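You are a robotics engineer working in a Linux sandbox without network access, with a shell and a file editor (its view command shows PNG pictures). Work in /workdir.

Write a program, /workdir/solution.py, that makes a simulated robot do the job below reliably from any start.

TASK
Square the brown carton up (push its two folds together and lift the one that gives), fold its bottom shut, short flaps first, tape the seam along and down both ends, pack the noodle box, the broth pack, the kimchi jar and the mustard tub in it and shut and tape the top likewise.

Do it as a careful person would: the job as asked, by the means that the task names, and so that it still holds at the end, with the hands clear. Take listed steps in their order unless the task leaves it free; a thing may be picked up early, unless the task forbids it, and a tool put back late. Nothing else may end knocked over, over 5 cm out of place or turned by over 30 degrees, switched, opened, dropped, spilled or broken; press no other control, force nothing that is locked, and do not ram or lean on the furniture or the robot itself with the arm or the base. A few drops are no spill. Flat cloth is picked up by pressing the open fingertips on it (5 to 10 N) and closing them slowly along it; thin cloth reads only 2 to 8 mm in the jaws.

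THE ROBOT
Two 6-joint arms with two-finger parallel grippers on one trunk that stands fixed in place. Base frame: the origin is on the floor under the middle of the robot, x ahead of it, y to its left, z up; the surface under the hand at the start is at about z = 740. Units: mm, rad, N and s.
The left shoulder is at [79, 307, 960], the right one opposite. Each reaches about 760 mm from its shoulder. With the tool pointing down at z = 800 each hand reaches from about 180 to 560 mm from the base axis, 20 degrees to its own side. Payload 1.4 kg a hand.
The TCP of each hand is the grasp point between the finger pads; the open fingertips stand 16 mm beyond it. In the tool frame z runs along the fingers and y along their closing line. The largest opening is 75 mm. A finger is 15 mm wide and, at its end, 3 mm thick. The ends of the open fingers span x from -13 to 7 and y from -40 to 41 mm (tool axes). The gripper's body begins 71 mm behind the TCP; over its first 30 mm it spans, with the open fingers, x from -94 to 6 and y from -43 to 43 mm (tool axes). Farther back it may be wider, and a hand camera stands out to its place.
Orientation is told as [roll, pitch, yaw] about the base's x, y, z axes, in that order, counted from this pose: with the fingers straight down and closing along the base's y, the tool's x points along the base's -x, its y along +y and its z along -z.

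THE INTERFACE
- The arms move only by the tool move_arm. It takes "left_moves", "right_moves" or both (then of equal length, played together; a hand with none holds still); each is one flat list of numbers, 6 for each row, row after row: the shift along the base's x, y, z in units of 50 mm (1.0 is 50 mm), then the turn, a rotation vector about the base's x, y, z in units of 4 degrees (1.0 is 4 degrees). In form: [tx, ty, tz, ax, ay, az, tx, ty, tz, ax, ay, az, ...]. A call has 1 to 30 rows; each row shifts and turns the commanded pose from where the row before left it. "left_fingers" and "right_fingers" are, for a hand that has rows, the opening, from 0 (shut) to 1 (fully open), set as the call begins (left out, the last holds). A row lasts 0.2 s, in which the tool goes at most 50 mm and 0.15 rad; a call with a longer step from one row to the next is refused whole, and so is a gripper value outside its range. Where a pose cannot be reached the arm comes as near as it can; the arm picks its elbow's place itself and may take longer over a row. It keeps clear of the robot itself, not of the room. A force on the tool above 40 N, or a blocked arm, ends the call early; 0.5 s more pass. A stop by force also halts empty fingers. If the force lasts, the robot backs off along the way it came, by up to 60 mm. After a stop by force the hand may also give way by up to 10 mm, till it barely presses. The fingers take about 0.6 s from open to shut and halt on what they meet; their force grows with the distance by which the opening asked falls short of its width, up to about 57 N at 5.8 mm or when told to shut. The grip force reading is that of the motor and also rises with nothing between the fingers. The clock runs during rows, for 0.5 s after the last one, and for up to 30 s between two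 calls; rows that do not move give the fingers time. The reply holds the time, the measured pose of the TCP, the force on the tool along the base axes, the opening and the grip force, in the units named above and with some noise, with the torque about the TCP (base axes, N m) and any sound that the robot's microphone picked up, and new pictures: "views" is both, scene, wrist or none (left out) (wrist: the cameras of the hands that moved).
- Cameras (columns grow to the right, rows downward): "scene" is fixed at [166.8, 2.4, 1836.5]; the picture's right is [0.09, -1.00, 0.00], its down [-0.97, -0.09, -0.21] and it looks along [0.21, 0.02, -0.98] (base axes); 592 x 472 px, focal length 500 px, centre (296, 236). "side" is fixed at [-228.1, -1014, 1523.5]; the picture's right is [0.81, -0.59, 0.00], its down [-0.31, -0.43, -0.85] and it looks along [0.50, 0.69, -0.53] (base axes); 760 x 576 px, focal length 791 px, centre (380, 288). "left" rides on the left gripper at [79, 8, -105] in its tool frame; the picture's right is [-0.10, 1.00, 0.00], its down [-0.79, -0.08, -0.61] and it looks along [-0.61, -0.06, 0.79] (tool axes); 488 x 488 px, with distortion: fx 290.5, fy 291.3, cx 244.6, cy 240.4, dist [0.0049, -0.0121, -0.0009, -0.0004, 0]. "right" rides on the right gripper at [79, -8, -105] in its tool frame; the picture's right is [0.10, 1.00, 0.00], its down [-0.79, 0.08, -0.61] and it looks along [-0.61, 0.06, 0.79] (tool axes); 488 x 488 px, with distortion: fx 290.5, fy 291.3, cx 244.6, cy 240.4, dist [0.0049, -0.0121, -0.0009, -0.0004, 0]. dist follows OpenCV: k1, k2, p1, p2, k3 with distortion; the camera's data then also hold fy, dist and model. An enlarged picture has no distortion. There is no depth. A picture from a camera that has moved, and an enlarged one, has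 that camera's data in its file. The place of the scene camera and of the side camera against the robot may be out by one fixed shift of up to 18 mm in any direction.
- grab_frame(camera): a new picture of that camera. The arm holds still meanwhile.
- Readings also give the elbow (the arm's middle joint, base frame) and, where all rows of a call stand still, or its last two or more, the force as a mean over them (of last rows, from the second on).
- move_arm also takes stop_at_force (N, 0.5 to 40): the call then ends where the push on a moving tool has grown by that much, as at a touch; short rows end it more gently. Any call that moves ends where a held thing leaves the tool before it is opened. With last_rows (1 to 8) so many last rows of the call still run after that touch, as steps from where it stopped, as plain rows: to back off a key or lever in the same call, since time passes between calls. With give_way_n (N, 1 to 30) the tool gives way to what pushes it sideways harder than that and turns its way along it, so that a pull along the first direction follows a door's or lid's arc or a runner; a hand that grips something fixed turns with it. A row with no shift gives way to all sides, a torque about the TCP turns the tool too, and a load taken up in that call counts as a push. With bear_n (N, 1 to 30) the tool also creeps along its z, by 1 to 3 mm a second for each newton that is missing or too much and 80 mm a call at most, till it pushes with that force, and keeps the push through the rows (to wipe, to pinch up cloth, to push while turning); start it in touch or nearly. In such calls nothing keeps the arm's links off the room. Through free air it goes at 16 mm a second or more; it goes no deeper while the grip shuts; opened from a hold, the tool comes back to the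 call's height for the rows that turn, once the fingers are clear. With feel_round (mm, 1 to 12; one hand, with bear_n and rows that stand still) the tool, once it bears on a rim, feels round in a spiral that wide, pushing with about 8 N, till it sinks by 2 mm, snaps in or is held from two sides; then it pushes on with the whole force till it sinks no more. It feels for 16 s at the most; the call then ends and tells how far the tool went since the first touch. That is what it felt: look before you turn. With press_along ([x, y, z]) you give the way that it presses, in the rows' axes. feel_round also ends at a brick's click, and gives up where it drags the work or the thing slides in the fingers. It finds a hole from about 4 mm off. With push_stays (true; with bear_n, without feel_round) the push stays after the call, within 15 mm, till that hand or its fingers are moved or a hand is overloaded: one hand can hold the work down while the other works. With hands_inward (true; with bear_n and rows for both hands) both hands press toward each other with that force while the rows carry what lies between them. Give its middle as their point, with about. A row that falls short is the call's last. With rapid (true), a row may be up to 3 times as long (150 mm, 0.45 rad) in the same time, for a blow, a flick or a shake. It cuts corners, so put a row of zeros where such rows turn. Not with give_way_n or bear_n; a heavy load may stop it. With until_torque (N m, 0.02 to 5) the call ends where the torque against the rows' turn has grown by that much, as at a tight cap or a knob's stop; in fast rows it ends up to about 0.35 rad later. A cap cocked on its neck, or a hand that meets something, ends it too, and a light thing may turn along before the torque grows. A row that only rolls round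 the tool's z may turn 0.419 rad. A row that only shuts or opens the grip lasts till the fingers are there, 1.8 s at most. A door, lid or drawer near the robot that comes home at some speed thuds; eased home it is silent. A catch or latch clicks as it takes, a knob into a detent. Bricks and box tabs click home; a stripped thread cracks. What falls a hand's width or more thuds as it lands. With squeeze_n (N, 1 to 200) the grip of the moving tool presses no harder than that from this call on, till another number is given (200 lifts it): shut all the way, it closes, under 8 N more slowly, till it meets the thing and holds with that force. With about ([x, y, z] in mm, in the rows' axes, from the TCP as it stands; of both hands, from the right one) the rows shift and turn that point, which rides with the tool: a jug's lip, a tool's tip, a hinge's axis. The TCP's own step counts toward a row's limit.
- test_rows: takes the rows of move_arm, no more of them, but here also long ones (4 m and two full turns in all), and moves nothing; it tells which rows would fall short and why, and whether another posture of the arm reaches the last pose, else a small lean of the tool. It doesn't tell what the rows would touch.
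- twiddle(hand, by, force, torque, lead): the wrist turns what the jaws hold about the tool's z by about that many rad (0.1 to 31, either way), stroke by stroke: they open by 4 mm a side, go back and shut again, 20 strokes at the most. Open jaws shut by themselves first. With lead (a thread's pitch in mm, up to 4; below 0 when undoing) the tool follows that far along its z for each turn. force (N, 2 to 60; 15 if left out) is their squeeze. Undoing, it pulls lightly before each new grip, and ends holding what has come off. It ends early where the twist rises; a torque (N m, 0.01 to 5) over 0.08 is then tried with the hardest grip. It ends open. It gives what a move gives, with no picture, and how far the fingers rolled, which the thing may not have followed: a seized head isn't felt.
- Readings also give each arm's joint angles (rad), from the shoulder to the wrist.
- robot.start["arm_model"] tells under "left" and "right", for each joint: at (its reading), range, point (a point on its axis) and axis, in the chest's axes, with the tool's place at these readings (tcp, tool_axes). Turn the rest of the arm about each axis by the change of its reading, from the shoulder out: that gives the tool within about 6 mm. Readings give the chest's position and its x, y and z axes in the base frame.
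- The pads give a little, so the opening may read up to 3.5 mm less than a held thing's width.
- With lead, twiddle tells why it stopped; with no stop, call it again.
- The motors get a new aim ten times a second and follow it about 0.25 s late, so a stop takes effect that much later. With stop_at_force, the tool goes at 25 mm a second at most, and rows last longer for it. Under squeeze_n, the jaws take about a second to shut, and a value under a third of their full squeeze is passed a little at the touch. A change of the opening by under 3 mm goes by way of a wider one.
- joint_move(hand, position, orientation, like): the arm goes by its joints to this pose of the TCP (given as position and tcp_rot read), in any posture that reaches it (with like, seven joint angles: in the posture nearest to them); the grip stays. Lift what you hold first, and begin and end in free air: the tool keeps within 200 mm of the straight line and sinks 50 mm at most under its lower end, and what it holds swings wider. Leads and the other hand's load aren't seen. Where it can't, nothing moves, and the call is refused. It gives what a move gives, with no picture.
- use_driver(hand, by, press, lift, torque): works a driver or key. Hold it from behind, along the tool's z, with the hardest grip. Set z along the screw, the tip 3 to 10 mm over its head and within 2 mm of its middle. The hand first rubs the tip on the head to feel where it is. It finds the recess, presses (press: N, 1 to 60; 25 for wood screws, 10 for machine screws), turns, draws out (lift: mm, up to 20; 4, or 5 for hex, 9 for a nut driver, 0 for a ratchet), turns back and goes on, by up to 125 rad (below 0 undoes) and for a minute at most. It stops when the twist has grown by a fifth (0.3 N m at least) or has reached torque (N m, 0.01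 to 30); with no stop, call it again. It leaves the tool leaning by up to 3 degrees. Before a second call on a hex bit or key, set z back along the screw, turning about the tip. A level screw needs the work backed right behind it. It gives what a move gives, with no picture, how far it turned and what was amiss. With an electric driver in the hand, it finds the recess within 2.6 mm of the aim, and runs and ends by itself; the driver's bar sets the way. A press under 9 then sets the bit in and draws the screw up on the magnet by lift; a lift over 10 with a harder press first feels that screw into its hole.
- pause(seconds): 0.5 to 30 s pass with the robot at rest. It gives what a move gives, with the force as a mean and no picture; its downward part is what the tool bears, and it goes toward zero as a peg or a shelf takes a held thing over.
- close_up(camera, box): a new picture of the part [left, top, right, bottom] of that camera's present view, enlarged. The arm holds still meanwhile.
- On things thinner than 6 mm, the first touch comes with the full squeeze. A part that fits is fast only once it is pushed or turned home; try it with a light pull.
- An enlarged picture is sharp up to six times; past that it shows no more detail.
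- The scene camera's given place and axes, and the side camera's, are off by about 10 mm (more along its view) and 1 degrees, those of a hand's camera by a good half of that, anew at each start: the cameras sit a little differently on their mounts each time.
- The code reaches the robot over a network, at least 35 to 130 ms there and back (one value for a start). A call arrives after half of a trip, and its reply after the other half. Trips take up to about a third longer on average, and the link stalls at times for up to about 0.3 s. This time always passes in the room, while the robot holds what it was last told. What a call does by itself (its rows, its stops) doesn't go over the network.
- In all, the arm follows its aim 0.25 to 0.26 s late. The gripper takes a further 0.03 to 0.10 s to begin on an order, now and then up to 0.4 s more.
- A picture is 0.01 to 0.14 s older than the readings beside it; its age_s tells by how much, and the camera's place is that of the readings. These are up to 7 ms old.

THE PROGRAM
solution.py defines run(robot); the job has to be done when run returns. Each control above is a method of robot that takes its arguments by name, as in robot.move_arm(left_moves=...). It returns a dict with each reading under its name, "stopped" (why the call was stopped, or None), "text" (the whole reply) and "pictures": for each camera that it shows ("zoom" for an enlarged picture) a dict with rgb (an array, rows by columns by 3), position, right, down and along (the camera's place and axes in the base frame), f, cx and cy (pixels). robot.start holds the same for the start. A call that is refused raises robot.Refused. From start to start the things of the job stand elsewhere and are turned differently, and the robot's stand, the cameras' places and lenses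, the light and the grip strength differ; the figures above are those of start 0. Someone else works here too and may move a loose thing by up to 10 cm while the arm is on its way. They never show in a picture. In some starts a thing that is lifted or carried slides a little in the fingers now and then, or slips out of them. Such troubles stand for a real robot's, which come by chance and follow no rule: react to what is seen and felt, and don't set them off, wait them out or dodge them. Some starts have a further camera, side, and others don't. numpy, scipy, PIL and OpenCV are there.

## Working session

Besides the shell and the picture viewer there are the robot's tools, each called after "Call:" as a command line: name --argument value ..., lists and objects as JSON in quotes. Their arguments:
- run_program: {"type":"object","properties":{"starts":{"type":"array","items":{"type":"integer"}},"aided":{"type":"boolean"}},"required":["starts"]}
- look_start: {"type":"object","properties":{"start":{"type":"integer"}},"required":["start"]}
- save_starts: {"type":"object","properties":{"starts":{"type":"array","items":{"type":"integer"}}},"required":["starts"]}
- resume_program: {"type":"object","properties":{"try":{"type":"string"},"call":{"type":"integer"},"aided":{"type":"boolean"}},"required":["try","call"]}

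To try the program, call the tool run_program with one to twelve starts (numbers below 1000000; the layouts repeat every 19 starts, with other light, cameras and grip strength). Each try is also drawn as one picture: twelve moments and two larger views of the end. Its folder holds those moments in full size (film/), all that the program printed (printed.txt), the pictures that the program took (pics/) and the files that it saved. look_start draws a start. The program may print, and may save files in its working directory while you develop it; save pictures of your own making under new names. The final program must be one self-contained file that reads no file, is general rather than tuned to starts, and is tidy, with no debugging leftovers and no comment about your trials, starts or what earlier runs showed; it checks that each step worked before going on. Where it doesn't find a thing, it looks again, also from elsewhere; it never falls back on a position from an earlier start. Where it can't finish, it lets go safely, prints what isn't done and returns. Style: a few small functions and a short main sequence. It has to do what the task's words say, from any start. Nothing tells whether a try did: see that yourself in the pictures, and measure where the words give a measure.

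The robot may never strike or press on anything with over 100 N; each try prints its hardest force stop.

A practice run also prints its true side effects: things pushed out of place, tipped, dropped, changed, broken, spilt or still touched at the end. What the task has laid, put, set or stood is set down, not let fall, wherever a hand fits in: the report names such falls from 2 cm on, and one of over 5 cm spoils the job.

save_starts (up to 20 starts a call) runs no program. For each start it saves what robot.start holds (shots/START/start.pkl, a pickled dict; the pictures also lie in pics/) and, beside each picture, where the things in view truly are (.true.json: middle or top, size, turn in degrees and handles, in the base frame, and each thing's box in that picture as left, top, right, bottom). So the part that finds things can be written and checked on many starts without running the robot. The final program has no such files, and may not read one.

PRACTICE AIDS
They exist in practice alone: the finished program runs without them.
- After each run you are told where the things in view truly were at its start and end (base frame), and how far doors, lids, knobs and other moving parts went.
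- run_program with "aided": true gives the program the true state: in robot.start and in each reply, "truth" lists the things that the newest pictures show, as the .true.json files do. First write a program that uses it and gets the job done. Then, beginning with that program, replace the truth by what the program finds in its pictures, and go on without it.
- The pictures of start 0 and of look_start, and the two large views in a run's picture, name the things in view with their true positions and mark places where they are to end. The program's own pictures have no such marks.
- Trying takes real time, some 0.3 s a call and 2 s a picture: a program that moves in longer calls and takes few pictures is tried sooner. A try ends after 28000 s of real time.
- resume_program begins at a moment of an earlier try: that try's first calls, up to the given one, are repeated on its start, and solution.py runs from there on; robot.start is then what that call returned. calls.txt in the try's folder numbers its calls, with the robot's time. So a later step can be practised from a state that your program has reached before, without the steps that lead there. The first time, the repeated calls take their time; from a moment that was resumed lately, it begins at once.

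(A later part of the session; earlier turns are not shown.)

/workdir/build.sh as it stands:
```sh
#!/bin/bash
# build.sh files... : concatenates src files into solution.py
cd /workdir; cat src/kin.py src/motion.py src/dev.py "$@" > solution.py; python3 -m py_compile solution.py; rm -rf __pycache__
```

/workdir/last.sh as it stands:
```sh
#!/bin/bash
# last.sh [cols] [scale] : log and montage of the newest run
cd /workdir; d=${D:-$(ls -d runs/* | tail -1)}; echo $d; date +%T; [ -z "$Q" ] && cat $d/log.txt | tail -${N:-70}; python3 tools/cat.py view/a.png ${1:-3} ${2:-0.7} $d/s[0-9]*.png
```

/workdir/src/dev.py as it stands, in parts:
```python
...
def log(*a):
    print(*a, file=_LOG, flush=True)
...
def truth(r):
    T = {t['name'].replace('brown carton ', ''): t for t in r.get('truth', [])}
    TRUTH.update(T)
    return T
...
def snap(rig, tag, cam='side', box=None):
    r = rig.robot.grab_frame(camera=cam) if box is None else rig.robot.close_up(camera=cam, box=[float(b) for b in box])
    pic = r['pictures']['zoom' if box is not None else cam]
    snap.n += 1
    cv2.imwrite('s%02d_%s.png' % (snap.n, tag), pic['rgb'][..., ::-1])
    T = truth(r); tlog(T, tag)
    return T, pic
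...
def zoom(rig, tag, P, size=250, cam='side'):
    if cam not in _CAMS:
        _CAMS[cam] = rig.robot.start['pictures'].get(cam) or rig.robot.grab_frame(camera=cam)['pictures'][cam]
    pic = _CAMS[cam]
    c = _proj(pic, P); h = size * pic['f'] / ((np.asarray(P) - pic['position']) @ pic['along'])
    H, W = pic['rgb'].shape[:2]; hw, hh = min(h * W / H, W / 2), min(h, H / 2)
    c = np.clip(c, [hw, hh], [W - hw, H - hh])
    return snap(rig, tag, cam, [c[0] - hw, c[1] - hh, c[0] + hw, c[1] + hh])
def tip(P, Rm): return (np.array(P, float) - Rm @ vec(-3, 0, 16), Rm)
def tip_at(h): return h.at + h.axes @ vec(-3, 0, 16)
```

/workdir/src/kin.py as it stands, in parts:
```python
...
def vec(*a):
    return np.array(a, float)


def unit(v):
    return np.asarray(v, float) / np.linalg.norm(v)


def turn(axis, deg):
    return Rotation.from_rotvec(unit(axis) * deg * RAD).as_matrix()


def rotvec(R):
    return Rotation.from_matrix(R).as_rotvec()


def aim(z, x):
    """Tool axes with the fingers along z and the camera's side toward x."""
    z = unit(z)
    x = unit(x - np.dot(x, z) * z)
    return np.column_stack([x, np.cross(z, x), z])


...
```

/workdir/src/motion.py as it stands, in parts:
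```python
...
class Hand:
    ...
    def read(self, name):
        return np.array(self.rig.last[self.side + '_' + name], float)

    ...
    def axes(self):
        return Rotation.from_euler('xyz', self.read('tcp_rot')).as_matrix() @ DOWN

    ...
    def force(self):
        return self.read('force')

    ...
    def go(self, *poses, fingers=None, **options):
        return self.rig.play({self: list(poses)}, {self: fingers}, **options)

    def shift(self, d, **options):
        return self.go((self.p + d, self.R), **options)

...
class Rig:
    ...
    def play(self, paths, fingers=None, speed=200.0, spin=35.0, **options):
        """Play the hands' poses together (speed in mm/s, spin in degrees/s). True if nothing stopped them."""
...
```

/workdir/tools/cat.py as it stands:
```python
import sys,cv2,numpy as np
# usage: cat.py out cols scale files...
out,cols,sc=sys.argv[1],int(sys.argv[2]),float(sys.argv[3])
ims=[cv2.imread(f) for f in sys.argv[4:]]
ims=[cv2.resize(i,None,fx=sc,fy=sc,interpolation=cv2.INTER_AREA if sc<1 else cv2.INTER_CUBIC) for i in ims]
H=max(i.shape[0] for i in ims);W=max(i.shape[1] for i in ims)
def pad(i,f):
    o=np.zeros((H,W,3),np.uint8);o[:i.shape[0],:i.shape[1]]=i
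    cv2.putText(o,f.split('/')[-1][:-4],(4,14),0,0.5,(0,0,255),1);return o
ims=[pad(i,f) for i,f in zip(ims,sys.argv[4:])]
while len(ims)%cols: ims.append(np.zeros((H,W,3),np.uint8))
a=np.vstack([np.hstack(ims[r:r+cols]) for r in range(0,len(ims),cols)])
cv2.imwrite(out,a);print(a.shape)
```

Call:
run_program --starts '[6]' --aided true

```text
start 6: the program ran to its end; ended at 16 s after 23 calls; force stops 0; side effects: carton is still touched; carton right is still touched; picture: runs/008_start6/film.png
truly, at the start (base frame, mm): brown carton middle [396.0, -35.0, 742.0], turned -90.0 degrees; noodle box middle [411.0, 259.0, 757.0], turned -8.0 degrees; brown carton inside top [346.0, -35.0, 818.0], turned -90.0 degrees; broth pack middle [429.0, 158.0, 772.0], turned -113.0 degrees; kimchi jar middle [604.0, 205.0, 770.0], turned -64.0 degrees; mustard tub middle [568.0, 332.0, 760.0], turned -113.0 degrees; brown carton front bottom flap middle [302.0, -35.0, 742.0], turned to 0.0 degrees (shut 90.0, open 0.0); brown carton left bottom flap middle [306.0, 0.0, 748.0], turned to 0.0 degrees (shut 90.0, open 0.0); brown carton back bottom flap middle [301.0, -185.0, 751.0], turned to 0.0 degrees (shut 90.0, open 0.0); brown carton left wall middle [396.0, 0.0, 748.0], turned to 2.0 degrees (shut 90.0, open 0.0); brown carton right bottom flap middle [305.0, -220.0, 744.0], turned to -0.0 degrees (shut 90.0, open 0.0); brown carton back wall middle [395.0, -185.0, 751.0], turned to 178.0 degrees (shut 90.0, open 0.0); splash pan middle [375.0, 410.0, 749.0], turned -78.0 degrees; brown carton right wall middle [395.0, -221.0, 744.0], turned to 2.0 degrees (shut 90.0, open 0.0); brown carton left top flap middle [486.0, -1.0, 748.0], turned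 to 0.0 degrees (shut 90.0, open 0.0); brown carton front top flap middle [490.0, -36.0, 742.0], turned to 0.0 degrees (shut 90.0, open 0.0)
truly, at the end (base frame, mm): brown carton middle [395.0, -39.0, 742.0], turned -90.0 degrees; noodle box middle [411.0, 259.0, 757.0], turned -8.0 degrees; brown carton inside top [346.0, -39.0, 818.0], turned -90.0 degrees; broth pack middle [430.0, 158.0, 772.0], turned -113.0 degrees; kimchi jar middle [604.0, 205.0, 770.0], turned -64.0 degrees; mustard tub middle [568.0, 332.0, 760.0], turned -113.0 degrees; brown carton left wall middle [395.0, -4.0, 748.0], turned to 2.0 degrees (shut 90.0, open 0.0); brown carton right wall middle [396.0, -224.0, 744.0], turned to 2.0 degrees (shut 90.0, open 0.0); brown carton left bottom flap middle [305.0, -4.0, 748.0], turned to 0.0 degrees (shut 90.0, open 0.0); brown carton right bottom flap middle [306.0, -224.0, 744.0], turned to -0.0 degrees (shut 90.0, open 0.0); brown carton back wall middle [396.0, -189.0, 751.0], turned to 178.0 degrees (shut 90.0, open 0.0); brown carton right top flap middle [486.0, -224.0, 744.0], turned to -0.0 degrees (shut 90.0, open 0.0); brown carton left top flap middle [485.0, -3.0, 748.0], turned to 0.0 degrees (shut 90.0, open 0.0); brown carton front bottom flap middle [302.0, -39.0, 742.0], turned to 0.0 degrees (shut 90.0, open 0.0); brown carton back bottom flap middle [302.0, -189.0, 751.0], turned to 0.0 degrees (shut 90.0, open 0.0); red tape gun middle [490.0, -385.0, 769.0], turned -1.0 degrees
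truly, parts that move: brown carton front bottom flap turns from 90 (shut) to 0 (open) degrees: 0 at the start, 0 to 0 on the way, 0 at the end; brown carton left bottom flap turns from 90 (shut) to 0 (open) degrees: 0 at the start, 0 to 0 on the way, 0 at the end; brown carton back bottom flap turns from 90 (shut) to 0 (open) degrees: 0 at the start, 0 to 0 on the way, 0 at the end; brown carton left wall turns from 90 (shut) to 0 (open) degrees: 2 at the start, 2 to 2 on the way, 2 at the end; brown carton right bottom flap turns from 90 (shut) to 0 (open) degrees: -0 at the start, -0 to -0 on the way, -0 at the end; brown carton back wall turns from 90 (shut) to 0 (open) degrees: 178 at the start, 178 to 178 on the way, 178 at the end; brown carton right wall turns from 90 (shut) to 0 (open) degrees: 2 at the start, 2 to 2 on the way, 2 at the end; brown carton left top flap turns from 90 (shut) to 0 (open) degrees: 0 at the start, 0 to 0 on the way, 0 at the end
```

```bash
cd /workdir; ./last.sh 3 0.6 | cut -c1-170
```

```text
runs/008_start6
19:13:17
  t2.2 l p[382  95 914] e[-0.  1.  0.] er0.3 F[-1.  1.  0.] w0.0 sl1.01 | r p[ 386 -320  914] e[1. 0. 1.] er0.4 F[-1.  1. -0.] w0.0 sl0.39 
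  t3.6 l p[382  94 774] e[-1. -0.  1.] er0.1 F[-1. -0.  1.] w0.0 sl0.87 | r p[ 384 -322  773] e[-1. -1.  0.] er0.4 F[0. 0. 1.] w0.0 sl0.86 
  t5.6 l p[383  93 753] e[ 1. -1.  0.] er0.5 F[ 0. -0. -1.] w0.0 sl0.86 STOP stopped in row 7 (left hand): the force on the tool changed by as much as was asked; the comm
  t7.3 r p[ 384 -321  759] e[-1.  0.  0.] er0.5 F[ 1. -1.  0.] w0.0 sl0.90 STOP stopped in row 6 (right hand): the force on the tool changed by as much as was asked; the 
  t8.5 l p[383  81 752] e[ 1.  0. -1.] er0.7 F[-1.  1.  1.] w0.0 sl0.88 | r p[ 385 -308  758] e[-0. -4. -0.] er1.0 F[ 0. -4.  3.] w0.0 sl0.93 
  t9.3 l p[383  79 752] e[ 1.  2. -1.] er0.5 F[0. 4. 3.] w0.0 sl0.90 | r p[ 385 -307  758] e[ 1. -7. -0.] er1.7 F[ 1. -6.  4.] w0.0 sl0.92 
tips [390.6  73.4 738.7] [ 389.7 -298.4  745.5] [-0.4  0.3  0. ]
TRUTH k0 rW=2 lW=2 bW=178 lB=0 rB=-0 fB=0 bB=0 lT=0 rT=-0 brown carton [395.0, -39.0, 742.0] yaw-90.0 tilt0 red tape gun [490.0, -385.0, 769.0] yaw-1.0 tilt0
  t10.2 l p[383  79 752] e[ 0.  6. -2.] er1.1 F[-1.  5.  6.] w0.0 sl0.90 | r p[ 385 -306  758] e[  1. -10.  -0.] er2.9 F[  1. -10.  10.] w0.0 sl0.91 
tips [390.4  73.1 738.7] [ 389.9 -297.2  745.4] [-0.8  0.7  0.4]
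TRUTH k1 rW=2 lW=2 bW=178 lB=0 rB=-0 fB=0 bB=0 lT=0 rT=-0 brown carton [395.0, -39.0, 742.0] yaw-90.0 tilt0 red tape gun [490.0, -385.0, 769.0] yaw-1.0 tilt0
  t11.1 l p[382  78 752] e[-1.  9. -3.] er2.4 F[-2. 10. 11.] w0.0 sl0.90 | r p[ 385 -305  758] e[  2. -13.  -1.] er3.8 F[ -0. -12.  11.] w0.0 sl0.89 
tips [390.1  72.6 738.6] [ 389.4 -296.7  744.9] [-0.5  0.6  0.3]
TRUTH k2 rW=2 lW=2 bW=178 lB=0 rB=-0 fB=0 bB=0 lT=0 rT=-0 brown carton [395.0, -39.0, 742.0] yaw-90.0 tilt0 red tape gun [490.0, -385.0, 769.0] yaw-1.0 tilt0
  t11.9 l p[382  78 752] e[-1. 13. -4.] er3.4 F[-3. 10. 11.] w0.0 sl0.90 | r p[ 385 -304  758] e[  2. -16.  -2.] er4.7 F[  1. -14.  15.] w0.0 sl0.87 
tips [390.1  72.4 738.4] [ 389.2 -295.9  744.5] [-0.7  0.6  0.8]
TRUTH k3 rW=2 lW=2 bW=178 lB=0 rB=-0 fB=0 bB=0 lT=0 rT=-0 brown carton [395.0, -39.0, 742.0] yaw-90.0 tilt0 red tape gun [490.0, -385.0, 769.0] yaw-1.0 tilt0
  t12.8 l p[382  78 752] e[-2. 16. -5.] er4.2 F[-3. 11. 14.] w0.0 sl0.90 | r p[ 384 -304  758] e[  2. -19.  -3.] er5.3 F[  2. -15.  16.] w0.0 sl0.86 
tips [389.9  72.1 738.6] [ 388.5 -295.8  744.5] [-1.6  0.8  0.8]
TRUTH k4 rW=2 lW=2 bW=178 lB=0 rB=-0 fB=0 bB=0 lT=0 rT=-0 brown carton [395.0, -39.0, 742.0] yaw-90.0 tilt0 red tape gun [490.0, -385.0, 769.0] yaw-1.0 tilt0
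  t13.7 l p[382  77 752] e[-3. 19. -6.] er5.1 F[-4. 16. 18.] w0.0 sl0.91 | r p[ 383 -304  757] e[  1. -22.  -4.] er6.0 F[ -0. -18.  17.] w0.0 sl0.85 
tips [389.9  71.3 738.3] [ 388.  -295.1  744.3] [-1.5  0.7  0.8]
TRUTH k5 rW=2 lW=2 bW=178 lB=0 rB=-0 fB=0 bB=0 lT=0 rT=-0 brown carton [395.0, -39.0, 742.0] yaw-90.0 tilt0 red tape gun [490.0, -385.0, 769.0] yaw-1.0 tilt0
  t14.6 l p[382  77 751] e[-3. 23. -7.] er5.8 F[-5. 17. 20.] w0.0 sl0.91 | r p[ 382 -303  757] e[ -0. -25.  -5.] er7.1 F[  1. -20.  17.] w0.0 sl0.83 
tips [389.9  71.2 738.1] [ 387.1 -294.2  744.2] [-1.   1.1  0.2]
TRUTH k6 rW=2 lW=2 bW=178 lB=0 rB=-0 fB=0 bB=0 lT=0 rT=-0 brown carton [395.0, -39.0, 742.0] yaw-90.0 tilt0 red tape gun [490.0, -385.0, 769.0] yaw-1.0 tilt0
  t15.5 l p[382  76 752] e[-4. 26. -8.] er6.7 F[-6. 20. 23.] w0.0 sl0.91 | r p[ 384 -302  757] e[  0. -28.  -7.] er8.0 F[ -2. -22.  18.] w0.0 sl0.82 
tips [389.7  70.7 738.3] [ 388.2 -293.8  744.2] [-1.9  0.5  0.1]
TRUTH k7 rW=2 lW=2 bW=178 lB=0 rB=-0 fB=0 bB=0 lT=0 rT=-0 brown carton [395.0, -39.0, 742.0] yaw-90.0 tilt0 red tape gun [490.0, -385.0, 769.0] yaw-1.0 tilt0
  t16.3 l p[382  76 752] e[ -5.  29. -10.] er7.5 F[-4. 19. 24.] w0.0 sl0.91 | r p[ 382 -301  757] e[ -2. -31.  -8.] er9.1 F[ -1. -24.  18.] w0.0 sl0.80 
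tips [389.6  70.3 738.3] [ 386.7 -292.9  743.6] [-1.6  0.8  0.2]
TRUTH k8 rW=2 lW=2 bW=178 lB=0 rB=-0 fB=0 bB=0 lT=0 rT=-0 brown carton [395.0, -39.0, 742.0] yaw-90.0 tilt0 red tape gun [490.0, -385.0, 769.0] yaw-1.0 tilt0
(849, 1065, 3)
```

```bash
cd /workdir; cat > exp/e3.py <<'E'

def run(robot):
    rig = Rig(robot); L, R = rig.left, rig.right
    C = (390, -100, 800)
    for k in range(12):
        paths = {}
        for h, s in ((L, -1), (R, 1)):
            dz = np.clip(h.force[2] * 0.5, 0, 5) if k < 7 or h is L else 5
            paths[h] = [(h.p + dz * Z + s * 2 * Y, h.R)]
        rig.play(paths, speed=40)
        log('tips', tip_at(L), tip_at(R), R.read('torque') * 10)
        T, _ = zoom(rig, 'k%d' % k, C, cam='scene')
        if T['back wall']['now'] < 170: break
E
./build.sh exp/e3.py
```

```text
(no output)
```

Call:
resume_program --try "008_start6" --call 23 --aided true

```text
start 6: the program ran to its end; ended at 27 s after 25 calls; force stops 0; side effects: carton is still touched; carton left is still touched; carton right is still touched; picture: runs/009_start6/film.png
truly, at the start (base frame, mm): brown carton middle [396.0, -35.0, 742.0], turned -90.0 degrees; noodle box middle [411.0, 259.0, 757.0], turned -8.0 degrees; brown carton inside top [346.0, -35.0, 818.0], turned -90.0 degrees; broth pack middle [429.0, 158.0, 772.0], turned -113.0 degrees; kimchi jar middle [604.0, 205.0, 770.0], turned -64.0 degrees; mustard tub middle [568.0, 332.0, 760.0], turned -113.0 degrees; brown carton front bottom flap middle [302.0, -35.0, 742.0], turned to 0.0 degrees (shut 90.0, open 0.0); brown carton left bottom flap middle [306.0, 0.0, 748.0], turned to 0.0 degrees (shut 90.0, open 0.0); brown carton back bottom flap middle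 [301.0, -185.0, 751.0], turned to 0.0 degrees (shut 90.0, open 0.0); brown carton left wall middle [396.0, 0.0, 748.0], turned to 2.0 degrees (shut 90.0, open 0.0); brown carton right bottom flap middle [305.0, -220.0, 744.0], turned to -0.0 degrees (shut 90.0, open 0.0); brown carton back wall middle [395.0, -185.0, 751.0], turned to 178.0 degrees (shut 90.0, open 0.0); splash pan middle [375.0, 410.0, 749.0], turned -78.0 degrees; brown carton right wall middle [395.0, -221.0, 744.0], turned to 2.0 degrees (shut 90.0, open 0.0); brown carton left top flap middle [486.0, -1.0, 748.0], turned to 0.0 degrees (shut 90.0, open 0.0); brown carton front top flap middle [490.0, -36.0, 742.0], turned to 0.0 degrees (shut 90.0, open 0.0)
truly, at the end (base frame, mm): brown carton middle [397.0, -30.0, 749.0], turned -86.0 degrees; noodle box middle [411.0, 259.0, 757.0], turned -8.0 degrees; brown carton inside top [347.0, -28.0, 825.0], turned -86.0 degrees; broth pack middle [430.0, 158.0, 772.0], turned -113.0 degrees; kimchi jar middle [604.0, 205.0, 770.0], turned -64.0 degrees; mustard tub middle [568.0, 332.0, 760.0], turned -113.0 degrees; brown carton left wall middle [395.0, 6.0, 753.0], turned to 2.0 degrees (shut 90.0, open 0.0); brown carton right wall middle [409.0, -214.0, 763.0], turned to 2.0 degrees (shut 90.0, open 0.0); brown carton left bottom flap middle [305.0, 0.0, 753.0], turned to 0.0 degrees (shut 90.0, open 0.0); brown carton right bottom flap middle [320.0, -220.0, 763.0], turned to -0.0 degrees (shut 90.0, open 0.0); brown carton back wall middle [407.0, -178.0, 768.0], turned to 178.0 degrees (shut 90.0, open 0.0); brown carton left top flap middle [484.0, 12.0, 753.0], turned to 0.0 degrees (shut 90.0, open 0.0); brown carton right top flap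 middle [499.0, -208.0, 763.0], turned to -0.0 degrees (shut 90.0, open 0.0); brown carton front bottom flap middle [303.0, -36.0, 749.0], turned to 0.0 degrees (shut 90.0, open 0.0); red tape gun middle [490.0, -385.0, 769.0], turned -1.0 degrees; brown carton back bottom flap middle [313.0, -184.0, 768.0], turned to 0.0 degrees (shut 90.0, open 0.0)
truly, parts that move: brown carton front bottom flap turns from 90 (shut) to 0 (open) degrees: 0 at the start, 0 to 0 on the way, 0 at the end; brown carton left bottom flap turns from 90 (shut) to 0 (open) degrees: 0 at the start, 0 to 0 on the way, 0 at the end; brown carton back bottom flap turns from 90 (shut) to 0 (open) degrees: 0 at the start, 0 to 0 on the way, 0 at the end; brown carton left wall turns from 90 (shut) to 0 (open) degrees: 2 at the start, 2 to 2 on the way, 2 at the end; brown carton right bottom flap turns from 90 (shut) to 0 (open) degrees: -0 at the start, -0 to -0 on the way, -0 at the end; brown carton back wall turns from 90 (shut) to 0 (open) degrees: 178 at the start, 178 to 178 on the way, 178 at the end; brown carton right wall turns from 90 (shut) to 0 (open) degrees: 2 at the start, 2 to 2 on the way, 2 at the end; brown carton left top flap turns from 90 (shut) to 0 (open) degrees: 0 at the start, 0 to 0 on the way, 0 at the end
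```

```bash
cd /workdir; ./last.sh 4 0.6 | cut -c1-140
```

```text
runs/009_start6
19:15:43
  t17.2 l p[382  76 752] e[ 0.  2. -4.] er1.0 F[-3. 18. 14.] w0.0 sl0.91 | r p[ 384 -301  758] e[ 1. -2. -4.] er1.2 F[ -1. -25.  17.] w0.0 s
tips [389.9  70.5 739. ] [ 388.1 -293.1  744.7] [-1.6  1.  -0.5]
TRUTH k0 rW=2 lW=2 bW=178 lB=0 rB=-0 fB=0 bB=0 lT=0 rT=-0 brown carton [395.0, -39.0, 742.0] yaw-90.0 tilt0 red tape gun [490.0, -385.0, 769
  t18.2 l p[382  76 753] e[ 1.  4. -8.] er1.8 F[-2. 14.  1.] w0.0 sl0.91 | r p[ 384 -302  759] e[ 1. -4. -8.] er2.1 F[  0. -21.   8.] w0.0 s
tips [390.2  70.7 739.8] [ 388.2 -293.6  745.9] [-2.1  1.3 -0.9]
TRUTH k1 rW=2 lW=2 bW=178 lB=0 rB=-0 fB=0 bB=0 lT=0 rT=-0 brown carton [395.0, -38.0, 742.0] yaw-90.0 tilt0 red tape gun [490.0, -385.0, 769
  t19.1 l p[382  76 753] e[ 1.  6. -9.] er2.2 F[-2. 15.  3.] w0.0 sl0.92 | r p[ 384 -301  760] e[  2.  -6. -11.] er2.9 F[ -2. -18.   2.] w0.
tips [390.2  70.8 739.7] [ 389.  -293.3  746.3] [-1.3  0.7 -1.1]
TRUTH k2 rW=2 lW=2 bW=178 lB=0 rB=-0 fB=0 bB=0 lT=0 rT=-0 brown carton [396.0, -38.0, 742.0] yaw-90.0 tilt0 red tape gun [490.0, -385.0, 769
  t19.9 l p[382  76 753] e[  0.   8. -10.] er2.7 F[-2. 16.  4.] w0.0 sl0.92 | r p[ 385 -301  760] e[  3.  -7. -12.] er3.5 F[ -2. -19.   3.] 
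tips [390.1  70.6 739.9] [ 389.9 -292.9  746.1] [-1.1  0.3 -1.1]
TRUTH k3 rW=2 lW=2 bW=178 lB=0 rB=-0 fB=0 bB=0 lT=0 rT=-0 brown carton [396.0, -38.0, 742.0] yaw-90.0 tilt0 red tape gun [490.0, -385.0, 769
  t20.8 l p[382  76 754] e[  0.  10. -12.] er3.5 F[-1. 17.  3.] w0.0 sl0.93 | r p[ 388 -300  760] e[  5.  -8. -14.] er4.2 F[ -1. -19.   2.] 
tips [389.9  71.1 740. ] [ 392.3 -292.1  746.3] [-1.5  0.4 -1.2]
TRUTH k4 rW=2 lW=2 bW=178 lB=0 rB=-0 fB=0 bB=0 lT=0 rT=-0 brown carton [397.0, -37.0, 742.0] yaw-89.0 tilt0 red tape gun [490.0, -385.0, 769
  t21.7 l p[381  77 754] e[ -0.  13. -13.] er4.3 F[-0. 18.  4.] w0.0 sl0.93 | r p[ 392 -298  761] e[ 10.  -8. -14.] er5.0 F[  1. -18.  -2.] 
tips [389.2  72.6 740.6] [ 397.2 -290.   747.2] [-1.5  0.8 -1.1]
TRUTH k5 rW=2 lW=2 bW=178 lB=0 rB=-0 fB=0 bB=0 lT=0 rT=-0 brown carton [398.0, -35.0, 742.0] yaw-88.0 tilt0 red tape gun [490.0, -385.0, 769
  t22.6 l p[380  78 755] e[ -2.  16. -15.] er5.3 F[-0. 17.  2.] w0.0 sl0.94 | r p[ 393 -296  760] e[ 11.  -9. -14.] er5.2 F[  2. -17.  -0.] 
tips [387.6  73.7 740.9] [ 398.4 -288.8  746.9] [-1.5  0.2 -1. ]
TRUTH k6 rW=2 lW=2 bW=178 lB=0 rB=-0 fB=0 bB=0 lT=0 rT=-0 brown carton [397.0, -34.0, 742.0] yaw-88.0 tilt0 red tape gun [490.0, -385.0, 769
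  t23.4 l p[380  78 754] e[ -2.  18. -16.] er5.8 F[-1. 18.  4.] w0.0 sl0.94 | r p[ 396 -295  766] e[ 14. -10. -14.] er5.9 F[  2. -19.  -1.] 
tips [387.3  73.9 740.8] [ 401.3 -287.7  752.3] [-1.4  1.  -0.9]
TRUTH k7 rW=2 lW=2 bW=178 lB=0 rB=-0 fB=0 bB=0 lT=0 rT=-0 brown carton [398.0, -33.0, 744.0] yaw-87.0 tilt1 red tape gun [490.0, -385.0, 769
  t24.3 l p[378  79 755] e[ -4.  21. -17.] er6.5 F[-1. 18.  3.] w0.0 sl0.95 | r p[ 397 -294  770] e[ 15. -10. -14.] er6.2 F[  2. -18.  -2.] 
tips [385.8  75.  741.2] [ 402.5 -286.   757. ] [-1.4  0.  -0.8]
TRUTH k8 rW=2 lW=2 bW=178 lB=0 rB=-0 fB=0 bB=0 lT=0 rT=-0 brown carton [397.0, -32.0, 745.0] yaw-87.0 tilt2 red tape gun [490.0, -385.0, 769
  t25.2 l p[377  80 755] e[ -5.  24. -18.] er7.3 F[-0. 19.  0.] w0.0 sl0.95 | r p[ 398 -292  775] e[ 16. -11. -15.] er6.4 F[  2. -20.  -0.] 
tips [384.9  76.  741.3] [ 403.2 -284.5  761.3] [-1.2 -0.5 -0.6]
TRUTH k9 rW=2 lW=2 bW=178 lB=0 rB=-0 fB=0 bB=0 lT=0 rT=-0 brown carton [396.0, -30.0, 746.0] yaw-87.0 tilt2 red tape gun [490.0, -385.0, 769
  t26.1 l p[377  80 755] e[ -5.  26. -18.] er7.9 F[-0. 19.  2.] w0.0 sl0.96 | r p[ 399 -291  779] e[ 17. -12. -15.] er6.8 F[  2. -20.  -1.] 
tips [384.6  76.  741.5] [ 404.6 -283.7  766. ] [-1.5  0.1 -0.8]
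TRUTH k10 rW=2 lW=2 bW=178 lB=0 rB=-0 fB=0 bB=0 lT=0 rT=-0 brown carton [397.0, -30.0, 748.0] yaw-86.0 tilt3 red tape gun [490.0, -385.0, 76
  t26.9 l p[376  80 755] e[ -5.  28. -19.] er8.4 F[-1. 21.  6.] w0.0 sl0.96 | r p[ 400 -290  783] e[ 18. -13. -17.] er7.5 F[  1. -21.   1.] 
tips [384.1  76.3 741.3] [ 405.9 -282.7  769.4] [-1.4  0.2 -1. ]
TRUTH k11 rW=2 lW=2 bW=178 lB=0 rB=-0 fB=0 bB=0 lT=0 rT=-0 brown carton [397.0, -30.0, 749.0] yaw-86.0 tilt4 red tape gun [490.0, -385.0, 76
(849, 1420, 3)
```

```bash
cd /workdir
python3 -c "
import pickle,numpy as np
for s in range(19):
    p=pickle.load(open(f'shots/{s}/start.pkl','rb'))['pictures']['side']; print(s,p['position'],round(p['f']),end=' | ')
"
cat > exp/e3.py <<'E'

def run(robot):
    rig = Rig(robot); L, R = rig.left, rig.right
    T = truth(robot.start)
    u = -unit(T['back wall']['axis']); v = np.cross(Z, u)
    fr = np.array(T['back wall']['pivot']); fr[2] = 740
    for name, a, b in (('near_right', -130, 0), ('foldR_near', -56, 0), ('foldR_far', 56, 0), ('near_B', -130, 150), ('near_D', -130, 220), ('near_left', -130, 370)):
        zoom(rig, name, fr + a * u + b * v + 6 * Z, 50)
    for name, a, b in (('w_near_mid', -130, 185), ('w_left', -56, 370), ('w_right', -56, 0)):
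        P = fr + a * u + b * v + 6 * Z
        d = unit({'w_near_mid': u - 0.45 * Z, 'w_left': u - 0.3 * v - 1.3 * Z, 'w_right': u + 0.3 * v - 1.3 * Z}[name])
        # camera axis along d, camera side up
        Rm = aim(d, Z) @ turn(Y, 25)
        p = P - 150 * d - Rm @ vec(79, -8, -105)
        if name == 'w_near_mid': continue
        Rm = aim(vec(0.2, 0, -1), -X); p = P - Rm @ vec(0, 0, 50)
        R.go((p + 80 * Z, Rm), (p, Rm), fingers=1)
        snap(rig, name, 'right', [150, 90, 340, 280])
        R.shift(80 * Z)
E
./build.sh exp/e3.py
```

```text
0 [ -228.1 -1014.   1523.5] 791 | 1 [  92.1 -669.6 1376.6] 674 | 2 [ 517.7  612.3 1529.2] 791 | 3 [  67.5 -979.9 1701.5] 791 | 4 [ 127.7 -871.5 1811.9] 791 | 5 [ -58.6 -948.1 1525.5] 791 | 6 [   7.  -777.8 1677.3] 791 | 7 [  76.9 -678.7 1500.2] 675 | 8 [-143.3 -822.7 2146.8] 791 | 9 [   2.1 -998.6 1599.2] 791 | 10 [ 167.2 -708.4 1435.1] 618 | 11 [  41.  -804.6 1371.9] 672 | 12 [  97.5  505.3 1621.5] 609 | 13 [ 439.8  592.6 1633. ] 791 | 14 [ 526.3  563.9 1627.3] 752 | 15 [ 511.   710.6 1511.6] 791 | 16 [ 488.9  552.3 1582.2] 706 | 17 [ 237.   925.5 1490.9] 791 | 18 [   8.2 -727.4 1400.1] 772 | 
```

Call:
run_program --starts '[0]' --aided true

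```text
start 0: the program ran to its end; ended at 9 s after 12 calls; force stops 0; side effects: none; picture: runs/010_start0/film.png
truly, at the start (base frame, mm): noodle box middle [392.0, 62.0, 757.0], turned -1.0 degrees; brown carton inside top [400.0, -180.0, 818.0], turned -107.0 degrees; broth pack middle [307.0, -72.0, 772.0], turned 24.0 degrees; kimchi jar middle [460.0, -22.0, 770.0], turned -100.0 degrees; mustard tub middle [569.0, -18.0, 760.0], turned 170.0 degrees; brown carton back bottom flap middle [314.0, -310.0, 751.0], turned to 0.0 degrees (shut 90.0, open 0.0); brown carton back wall middle [403.0, -338.0, 751.0], turned to 178.0 degrees (shut 90.0, open 0.0); tie ring middle [358.0, 385.0, 746.0], turned -45.0 degrees; brown carton right bottom flap middle [307.0, -345.0, 744.0], turned to -0.0 degrees (shut 90.0, open 0.0); brown carton right wall middle [393.0, -372.0, 744.0], turned to 2.0 degrees (shut 90.0, open 0.0); brown carton front bottom flap middle [358.0, -167.0, 742.0], turned to 0.0 degrees (shut 90.0, open 0.0); brown carton back top flap middle [493.0, -366.0, 751.0], turned to 0.0 degrees (shut 90.0, open 0.0); brown carton left bottom flap middle [372.0, -135.0, 748.0], turned to 0.0 degrees (shut 90.0, open 0.0); brown carton left wall middle [458.0, -162.0, 748.0], turned to 2.0 degrees (shut 90.0, open 0.0); brown carton right top flap middle [479.0, -398.0, 744.0], turned to -0.0 degrees (shut 90.0, open 0.0); brown carton front top flap middle [537.0, -223.0, 742.0], turned to 0.0 degrees (shut 90.0, open 0.0)
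truly, at the end (base frame, mm): noodle box middle [392.0, 62.0, 757.0], turned -1.0 degrees; brown carton inside top [400.0, -180.0, 818.0], turned -107.0 degrees; broth pack middle [307.0, -72.0, 772.0], turned 24.0 degrees; kimchi jar middle [460.0, -22.0, 770.0], turned -100.0 degrees; mustard tub middle [569.0, -18.0, 760.0], turned 170.0 degrees; brown carton right bottom flap middle [307.0, -345.0, 744.0], turned to -0.0 degrees (shut 90.0, open 0.0); brown carton right wall middle [393.0, -372.0, 744.0], turned to 2.0 degrees (shut 90.0, open 0.0); brown carton back bottom flap middle [314.0, -310.0, 751.0], turned to 0.0 degrees (shut 90.0, open 0.0); brown carton back wall middle [403.0, -338.0, 751.0], turned to 178.0 degrees (shut 90.0, open 0.0); brown carton right top flap middle [479.0, -398.0, 744.0], turned to -0.0 degrees (shut 90.0, open 0.0); tie ring middle [358.0, 385.0, 746.0], turned -45.0 degrees; brown carton back top flap middle [493.0, -366.0, 751.0], turned to 0.0 degrees (shut 90.0, open 0.0); red tape gun middle [496.0, -577.0, 769.0], turned 1.0 degrees; brown carton front bottom flap middle [358.0, -167.0, 742.0], turned to 0.0 degrees (shut 90.0, open 0.0); splash pan middle [375.0, 210.0, 749.0], turned -78.0 degrees; brown carton left bottom flap middle [372.0, -135.0, 748.0], turned to 0.0 degrees (shut 90.0, open 0.0)
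truly, parts that move: brown carton back bottom flap turns from 90 (shut) to 0 (open) degrees: 0 at the start, 0 to 0 on the way, 0 at the end; brown carton back wall turns from 90 (shut) to 0 (open) degrees: 178 at the start, 178 to 178 on the way, 178 at the end; brown carton right bottom flap turns from 90 (shut) to 0 (open) degrees: -0 at the start, -0 to -0 on the way, -0 at the end; brown carton right wall turns from 90 (shut) to 0 (open) degrees: 2 at the start, 2 to 2 on the way, 2 at the end; brown carton front bottom flap turns from 90 (shut) to 0 (open) degrees: 0 at the start, 0 to 0 on the way, 0 at the end; brown carton back top flap turns from 90 (shut) to 0 (open) degrees: 0 at the start, 0 to 0 on the way, 0 at the end; brown carton left bottom flap turns from 90 (shut) to 0 (open) degrees: 0 at the start, 0 to 0 on the way, 0 at the end; brown carton left wall turns from 90 (shut) to 0 (open) degrees: 2 at the start, 2 to 2 on the way, 2 at the end
```

```bash
cd /workdir; Q=1 ./last.sh 3 0.75
```

```text
runs/010_start0
19:17:55
(1296, 1710, 3)
```

View /workdir/view/a.png

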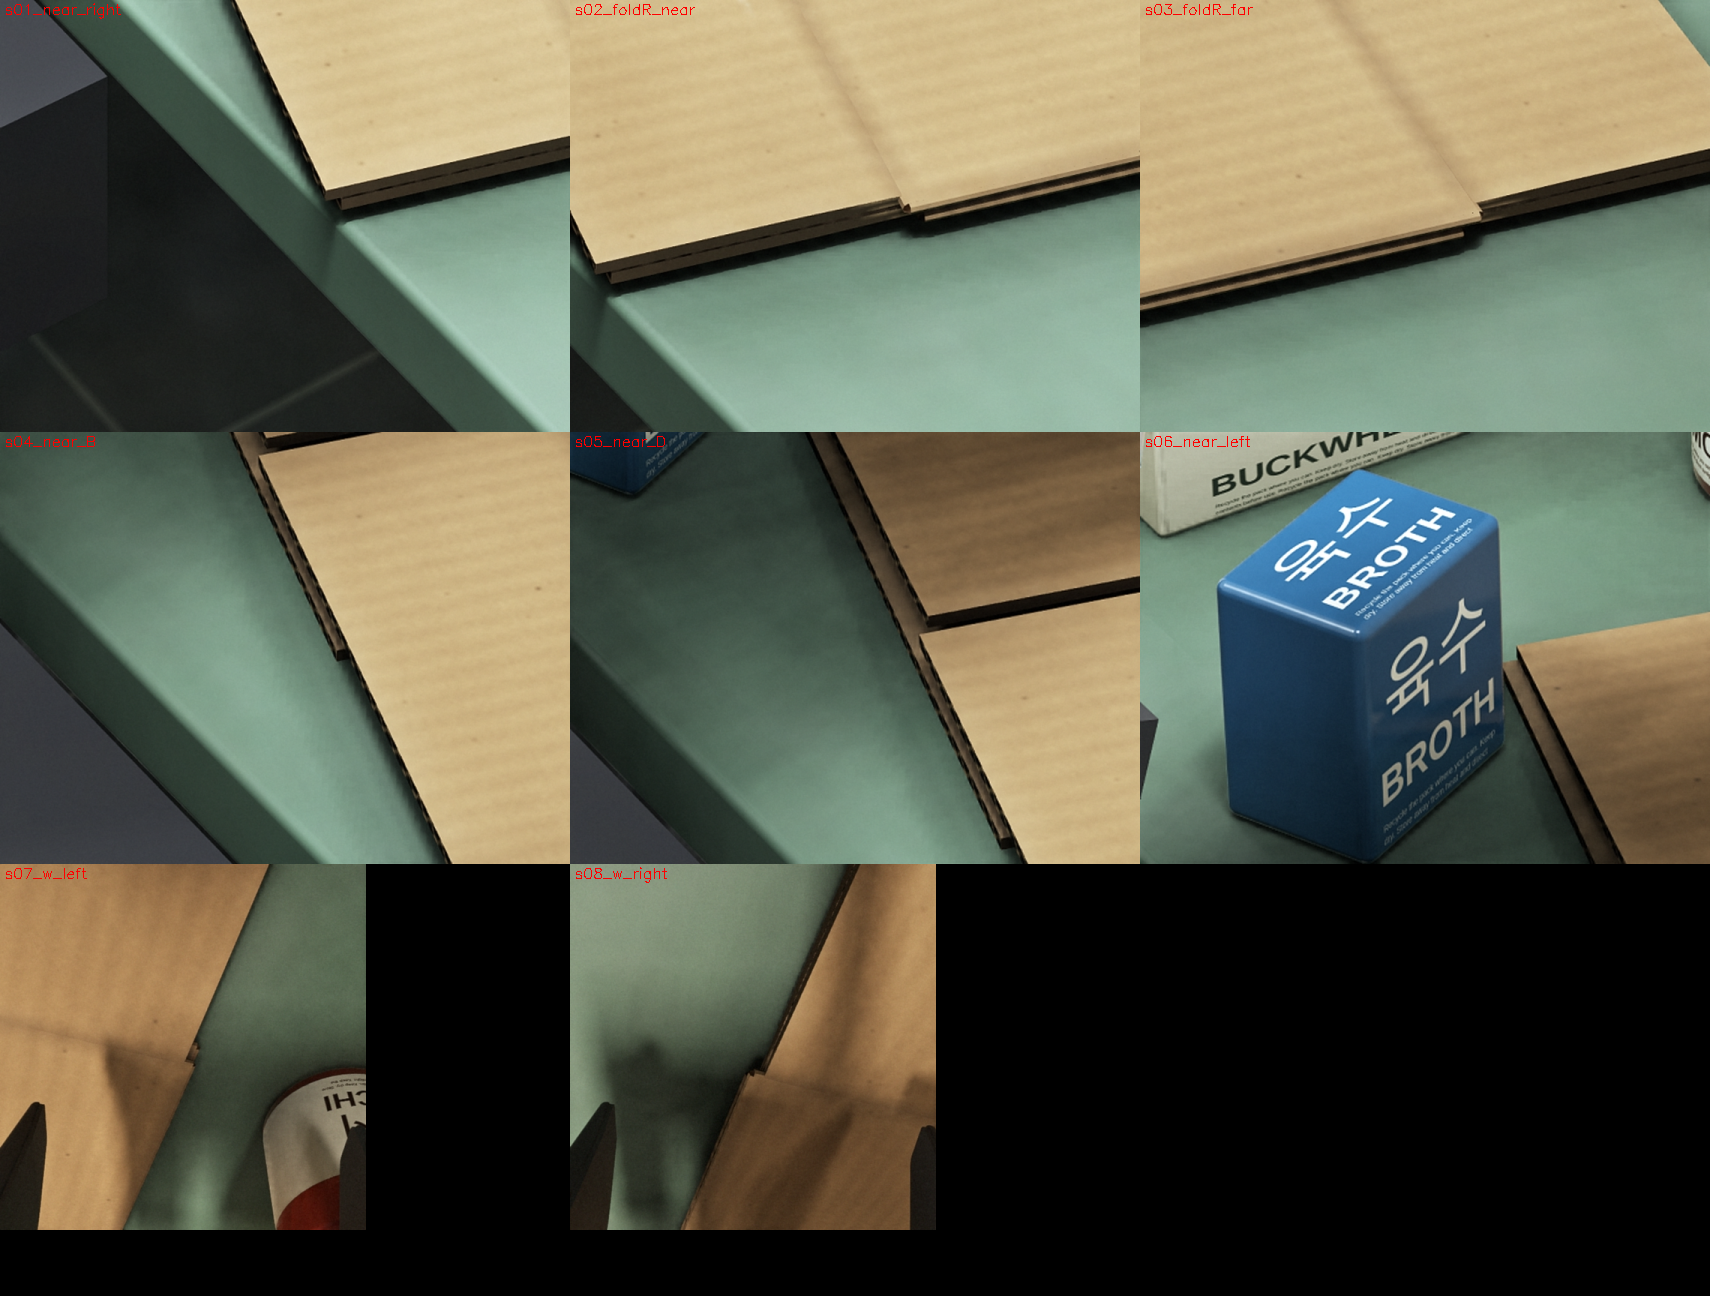

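```bash
cd /workdir; cat > exp/e3.py <<'E'

def run(robot):
    rig = Rig(robot); L, R = rig.left, rig.right
    C = (390, -100, 800)
    for k in range(10):
        paths = {L: [(L.p + (8 if k < 6 else 12) * Z - 1 * Y, L.R)], R: [(R.p + (3 if k < 3 else 0) * Z, R.R)]}
        rig.play(paths, speed=40)
        T, _ = zoom(rig, 'k%d' % k, C, cam='scene')
        if T['back wall']['now'] < 150: break
E
./build.sh exp/e3.py
```

```text
(no output)
```

Call:
resume_program --try "008_start6" --call 23 --aided true

```text
start 6: the program ran to its end; ended at 27 s after 21 calls; force stops 0; side effects: carton is still touched; carton right is still touched; picture: runs/011_start6/film.png
truly, at the start (base frame, mm): brown carton middle [396.0, -35.0, 742.0], turned -90.0 degrees; noodle box middle [411.0, 259.0, 757.0], turned -8.0 degrees; brown carton inside top [346.0, -35.0, 818.0], turned -90.0 degrees; broth pack middle [429.0, 158.0, 772.0], turned -113.0 degrees; kimchi jar middle [604.0, 205.0, 770.0], turned -64.0 degrees; mustard tub middle [568.0, 332.0, 760.0], turned -113.0 degrees; brown carton front bottom flap middle [302.0, -35.0, 742.0], turned to 0.0 degrees (shut 90.0, open 0.0); brown carton left bottom flap middle [306.0, 0.0, 748.0], turned to 0.0 degrees (shut 90.0, open 0.0); brown carton back bottom flap middle [301.0, -185.0, 751.0], turned to 0.0 degrees (shut 90.0, open 0.0); brown carton left wall middle [396.0, 0.0, 748.0], turned to 2.0 degrees (shut 90.0, open 0.0); brown carton right bottom flap middle [305.0, -220.0, 744.0], turned to -0.0 degrees (shut 90.0, open 0.0); brown carton back wall middle [395.0, -185.0, 751.0], turned to 178.0 degrees (shut 90.0, open 0.0); splash pan middle [375.0, 410.0, 749.0], turned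 -78.0 degrees; brown carton right wall middle [395.0, -221.0, 744.0], turned to 2.0 degrees (shut 90.0, open 0.0); brown carton left top flap middle [486.0, -1.0, 748.0], turned to 0.0 degrees (shut 90.0, open 0.0); brown carton front top flap middle [490.0, -36.0, 742.0], turned to 0.0 degrees (shut 90.0, open 0.0)
truly, at the end (base frame, mm): brown carton middle [396.0, -44.0, 801.0], turned -90.0 degrees; noodle box middle [411.0, 259.0, 757.0], turned -8.0 degrees; brown carton inside top [347.0, -61.0, 876.0], turned -90.0 degrees; broth pack middle [430.0, 158.0, 772.0], turned -113.0 degrees; kimchi jar middle [604.0, 205.0, 770.0], turned -64.0 degrees; mustard tub middle [568.0, 332.0, 760.0], turned -113.0 degrees; brown carton right wall middle [396.0, -225.0, 761.0], turned to 2.0 degrees (shut 90.0, open 0.0); brown carton left wall middle [396.0, -11.0, 815.0], turned to 2.0 degrees (shut 90.0, open 0.0); brown carton right bottom flap middle [306.0, -225.0, 762.0], turned to -0.0 degrees (shut 90.0, open 0.0); brown carton left bottom flap middle [306.0, -11.0, 816.0], turned to 0.0 degrees (shut 90.0, open 0.0); brown carton back wall middle [396.0, -192.0, 776.0], turned to 178.0 degrees (shut 90.0, open 0.0); brown carton left top flap middle [486.0, -11.0, 815.0], turned to 0.0 degrees (shut 90.0, open 0.0); brown carton back bottom flap middle [302.0, -192.0, 776.0], turned to 0.0 degrees (shut 90.0, open 0.0); brown carton front bottom flap middle [302.0, -44.0, 802.0], turned to 0.0 degrees (shut 90.0, open 0.0); red tape gun middle [490.0, -385.0, 769.0], turned -1.0 degrees; brown carton back top flap middle [490.0, -192.0, 775.0], turned to 0.0 degrees (shut 90.0, open 0.0)
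truly, parts that move: brown carton front bottom flap turns from 90 (shut) to 0 (open) degrees: 0 at the start, 0 to 0 on the way, 0 at the end; brown carton left bottom flap turns from 90 (shut) to 0 (open) degrees: 0 at the start, 0 to 0 on the way, 0 at the end; brown carton back bottom flap turns from 90 (shut) to 0 (open) degrees: 0 at the start, 0 to 0 on the way, 0 at the end; brown carton left wall turns from 90 (shut) to 0 (open) degrees: 2 at the start, 2 to 2 on the way, 2 at the end; brown carton right bottom flap turns from 90 (shut) to 0 (open) degrees: -0 at the start, -0 to -0 on the way, -0 at the end; brown carton back wall turns from 90 (shut) to 0 (open) degrees: 178 at the start, 178 to 178 on the way, 178 at the end; brown carton right wall turns from 90 (shut) to 0 (open) degrees: 2 at the start, 2 to 2 on the way, 2 at the end; brown carton left top flap turns from 90 (shut) to 0 (open) degrees: 0 at the start, 0 to 0 on the way, 0 at the end
```

```bash
cd /workdir; ./last.sh 4 0.6 | cut -c1-150
```

```text
runs/011_start6
19:19:55
  t17.4 l p[382  76 753] e[ 1.  1. -6.] er1.1 F[-1. 14.  5.] w0.0 sl0.91 | r p[ 383 -302  757] e[ 0. -0. -2.] er0.5 F[ -1. -24.  18.] w0.0 sl0.95 
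TRUTH k0 rW=2 lW=2 bW=178 lB=0 rB=-0 fB=0 bB=0 lT=0 bT=0 brown carton [395.0, -39.0, 742.0] yaw-90.0 tilt0 red tape gun [490.0, -385.0, 769.0] yaw-1.0
  t18.6 l p[380  76 758] e[ -2.   2. -10.] er1.4 F[-0. 12. -2.] w0.0 sl0.91 | r p[ 384 -302  758] e[ 1. -1. -5.] er0.6 F[ -0. -22.  14.] w0.0 sl0.95 
TRUTH k1 rW=2 lW=2 bW=178 lB=0 rB=-0 fB=0 bB=0 lT=0 bT=0 brown carton [393.0, -39.0, 745.0] yaw-89.0 tilt1 red tape gun [490.0, -385.0, 769.0] yaw-1.0
  t19.6 l p[378  76 765] e[ -4.   4. -10.] er1.9 F[-2. 12. -2.] w0.0 sl0.92 | r p[ 384 -302  759] e[ 2. -0. -7.] er1.0 F[ -1. -15.   5.] w0.0 sl0.94 
TRUTH k2 rW=2 lW=2 bW=178 lB=0 rB=-0 fB=0 bB=0 lT=0 bT=0 brown carton [392.0, -38.0, 749.0] yaw-89.0 tilt2 red tape gun [490.0, -385.0, 769.0] yaw-1.0
  t20.7 l p[378  76 773] e[ -4.   4. -10.] er2.0 F[-1. 12. -1.] w0.0 sl0.93 | r p[ 384 -302  759] e[ 2. -1. -7.] er1.2 F[ -1. -15.   4.] w0.0 sl0.94 
TRUTH k3 rW=2 lW=2 bW=178 lB=0 rB=-0 fB=0 bB=0 lT=0 bT=0 brown carton [392.0, -38.0, 755.0] yaw-89.0 tilt3 red tape gun [490.0, -385.0, 769.0] yaw-1.0
  t21.8 l p[378  76 780] e[ -4.   5. -11.] er2.3 F[-1. 12. -0.] w0.0 sl0.93 | r p[ 384 -302  759] e[ 2. -1. -7.] er1.2 F[ -1. -15.   4.] w0.0 sl0.94 
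TRUTH k4 rW=2 lW=2 bW=178 lB=0 rB=-0 fB=0 bB=0 lT=0 bT=0 brown carton [392.0, -38.0, 760.0] yaw-89.0 tilt4 red tape gun [490.0, -385.0, 769.0] yaw-1.0
  t22.9 l p[378  75 789] e[ -3.   5. -10.] er2.3 F[-1. 13. -0.] w0.0 sl0.94 | r p[ 384 -302  759] e[ 2. -1. -7.] er1.2 F[ -1. -16.   5.] w0.0 sl0.94 
TRUTH k5 rW=2 lW=2 bW=178 lB=0 rB=-0 fB=0 bB=0 lT=0 bT=0 brown carton [392.0, -38.0, 766.0] yaw-89.0 tilt5 red tape gun [490.0, -385.0, 769.0] yaw-1.0
  t23.9 l p[379  74 801] e[ -3.   5. -11.] er2.5 F[-1. 12.  0.] w0.0 sl0.96 | r p[ 384 -302  759] e[ 2. -1. -7.] er1.2 F[ -1. -16.   4.] w0.0 sl0.94 
TRUTH k6 rW=2 lW=2 bW=178 lB=0 rB=-0 fB=0 bB=0 lT=0 bT=0 brown carton [393.0, -39.0, 774.0] yaw-89.0 tilt7 red tape gun [490.0, -385.0, 769.0] yaw-1.0
  t25.0 l p[380  73 814] e[ -2.   5. -10.] er2.4 F[ 1. 13.  1.] w0.0 sl0.98 | r p[ 384 -302  759] e[ 2. -1. -7.] er1.2 F[ -1. -15.   4.] w0.0 sl0.94 
TRUTH k7 rW=2 lW=2 bW=178 lB=0 rB=-0 fB=0 bB=0 lT=0 bT=0 brown carton [394.0, -40.0, 784.0] yaw-89.0 tilt9 red tape gun [490.0, -385.0, 769.0] yaw-1.0
  t26.1 l p[382  71 826] e[ 0.  4. -9.] er2.3 F[-0. 12.  1.] w0.0 sl1.00 | r p[ 384 -302  759] e[ 2. -1. -7.] er1.2 F[ -1. -16.   4.] w0.0 sl0.94 
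TRUTH k8 rW=2 lW=2 bW=178 lB=0 rB=-0 fB=0 bB=0 lT=0 bT=0 brown carton [395.0, -42.0, 792.0] yaw-90.0 tilt11 red tape gun [490.0, -385.0, 769.0] yaw-1.
  t27.2 l p[383  69 838] e[ 1.  3. -9.] er2.1 F[-1. 12.  2.] w0.0 sl1.02 | r p[ 384 -302  759] e[ 2. -0. -7.] er1.2 F[  0. -17.   6.] w0.0 sl0.94 
TRUTH k9 rW=2 lW=2 bW=178 lB=0 rB=-0 fB=0 bB=0 lT=0 bT=0 brown carton [396.0, -44.0, 801.0] yaw-90.0 tilt13 red tape gun [490.0, -385.0, 769.0] yaw-1.
(849, 1420, 3)
```

```bash
cd /workdir
cat > exp/e2.py <<'E'

def hold_pose(h, P, Rw, free, gain=0.8):
    """command that brings the measured tool to tip P / axes Rw, except along `free`"""
    dR = Rotation.from_rotvec(gain * rotvec(Rw @ h.axes.T)).as_matrix()
    Rn = dR @ h.R
    e = (P - Rw @ vec(41, 0, 182)) - (h.at - h.axes @ vec(44, 0, 166))
    t = P - tip_at(h)
    e = e - free * (t @ free)
    return h.p - h.R @ vec(44, 0, 166) + Rn @ vec(44, 0, 166) + gain * e, Rn

def run(robot):
    rig = Rig(robot); L, R = rig.left, rig.right
    x = 393.
    RL = aim((0.3, -0.42, -0.85), -X)
    RR = aim((0.1, 0.3, -0.9), -X)
    C = (x, -100, 800)
    rig.play({L: [tip((x, 88, 900), RL)], R: [tip((x, -312, 900), RR)]}, {L: 0, R: 0})
    rig.play({L: [tip((x, 88, 760), RL)], R: [tip((x, -312, 760), RR)]})
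    for h in (L, R):
        h.shift(-40 * Z, speed=20, stop_at_force=4)
    want = {h: (tip_at(h) + 2.5 * Z, h.R) for h in (L, R)}
    rig.play({L: [(L.p - 13 * Y + 2 * Z, RL)], R: [(R.p + 17 * Y + 2 * Z, RR)]}, speed=30)
    for k in range(16):
        paths = {}
        for h, s in ((L, -1), (R, 1)):
            P, Rw = want[h]
            P = P + Z * min(k, 6) * 1.5
            p, Rn = hold_pose(h, P, Rw, Y)
            paths[h] = [(p + s * 2.0 * Y, Rn)]
        if not rig.play(paths, speed=40): break
        if k % 2:
            T, _ = zoom(rig, 'k%d' % k, C, cam='scene')
            if T['back wall']['now'] < 170: break
E
./build.sh exp/e2.py
```

```text
(no output)
```

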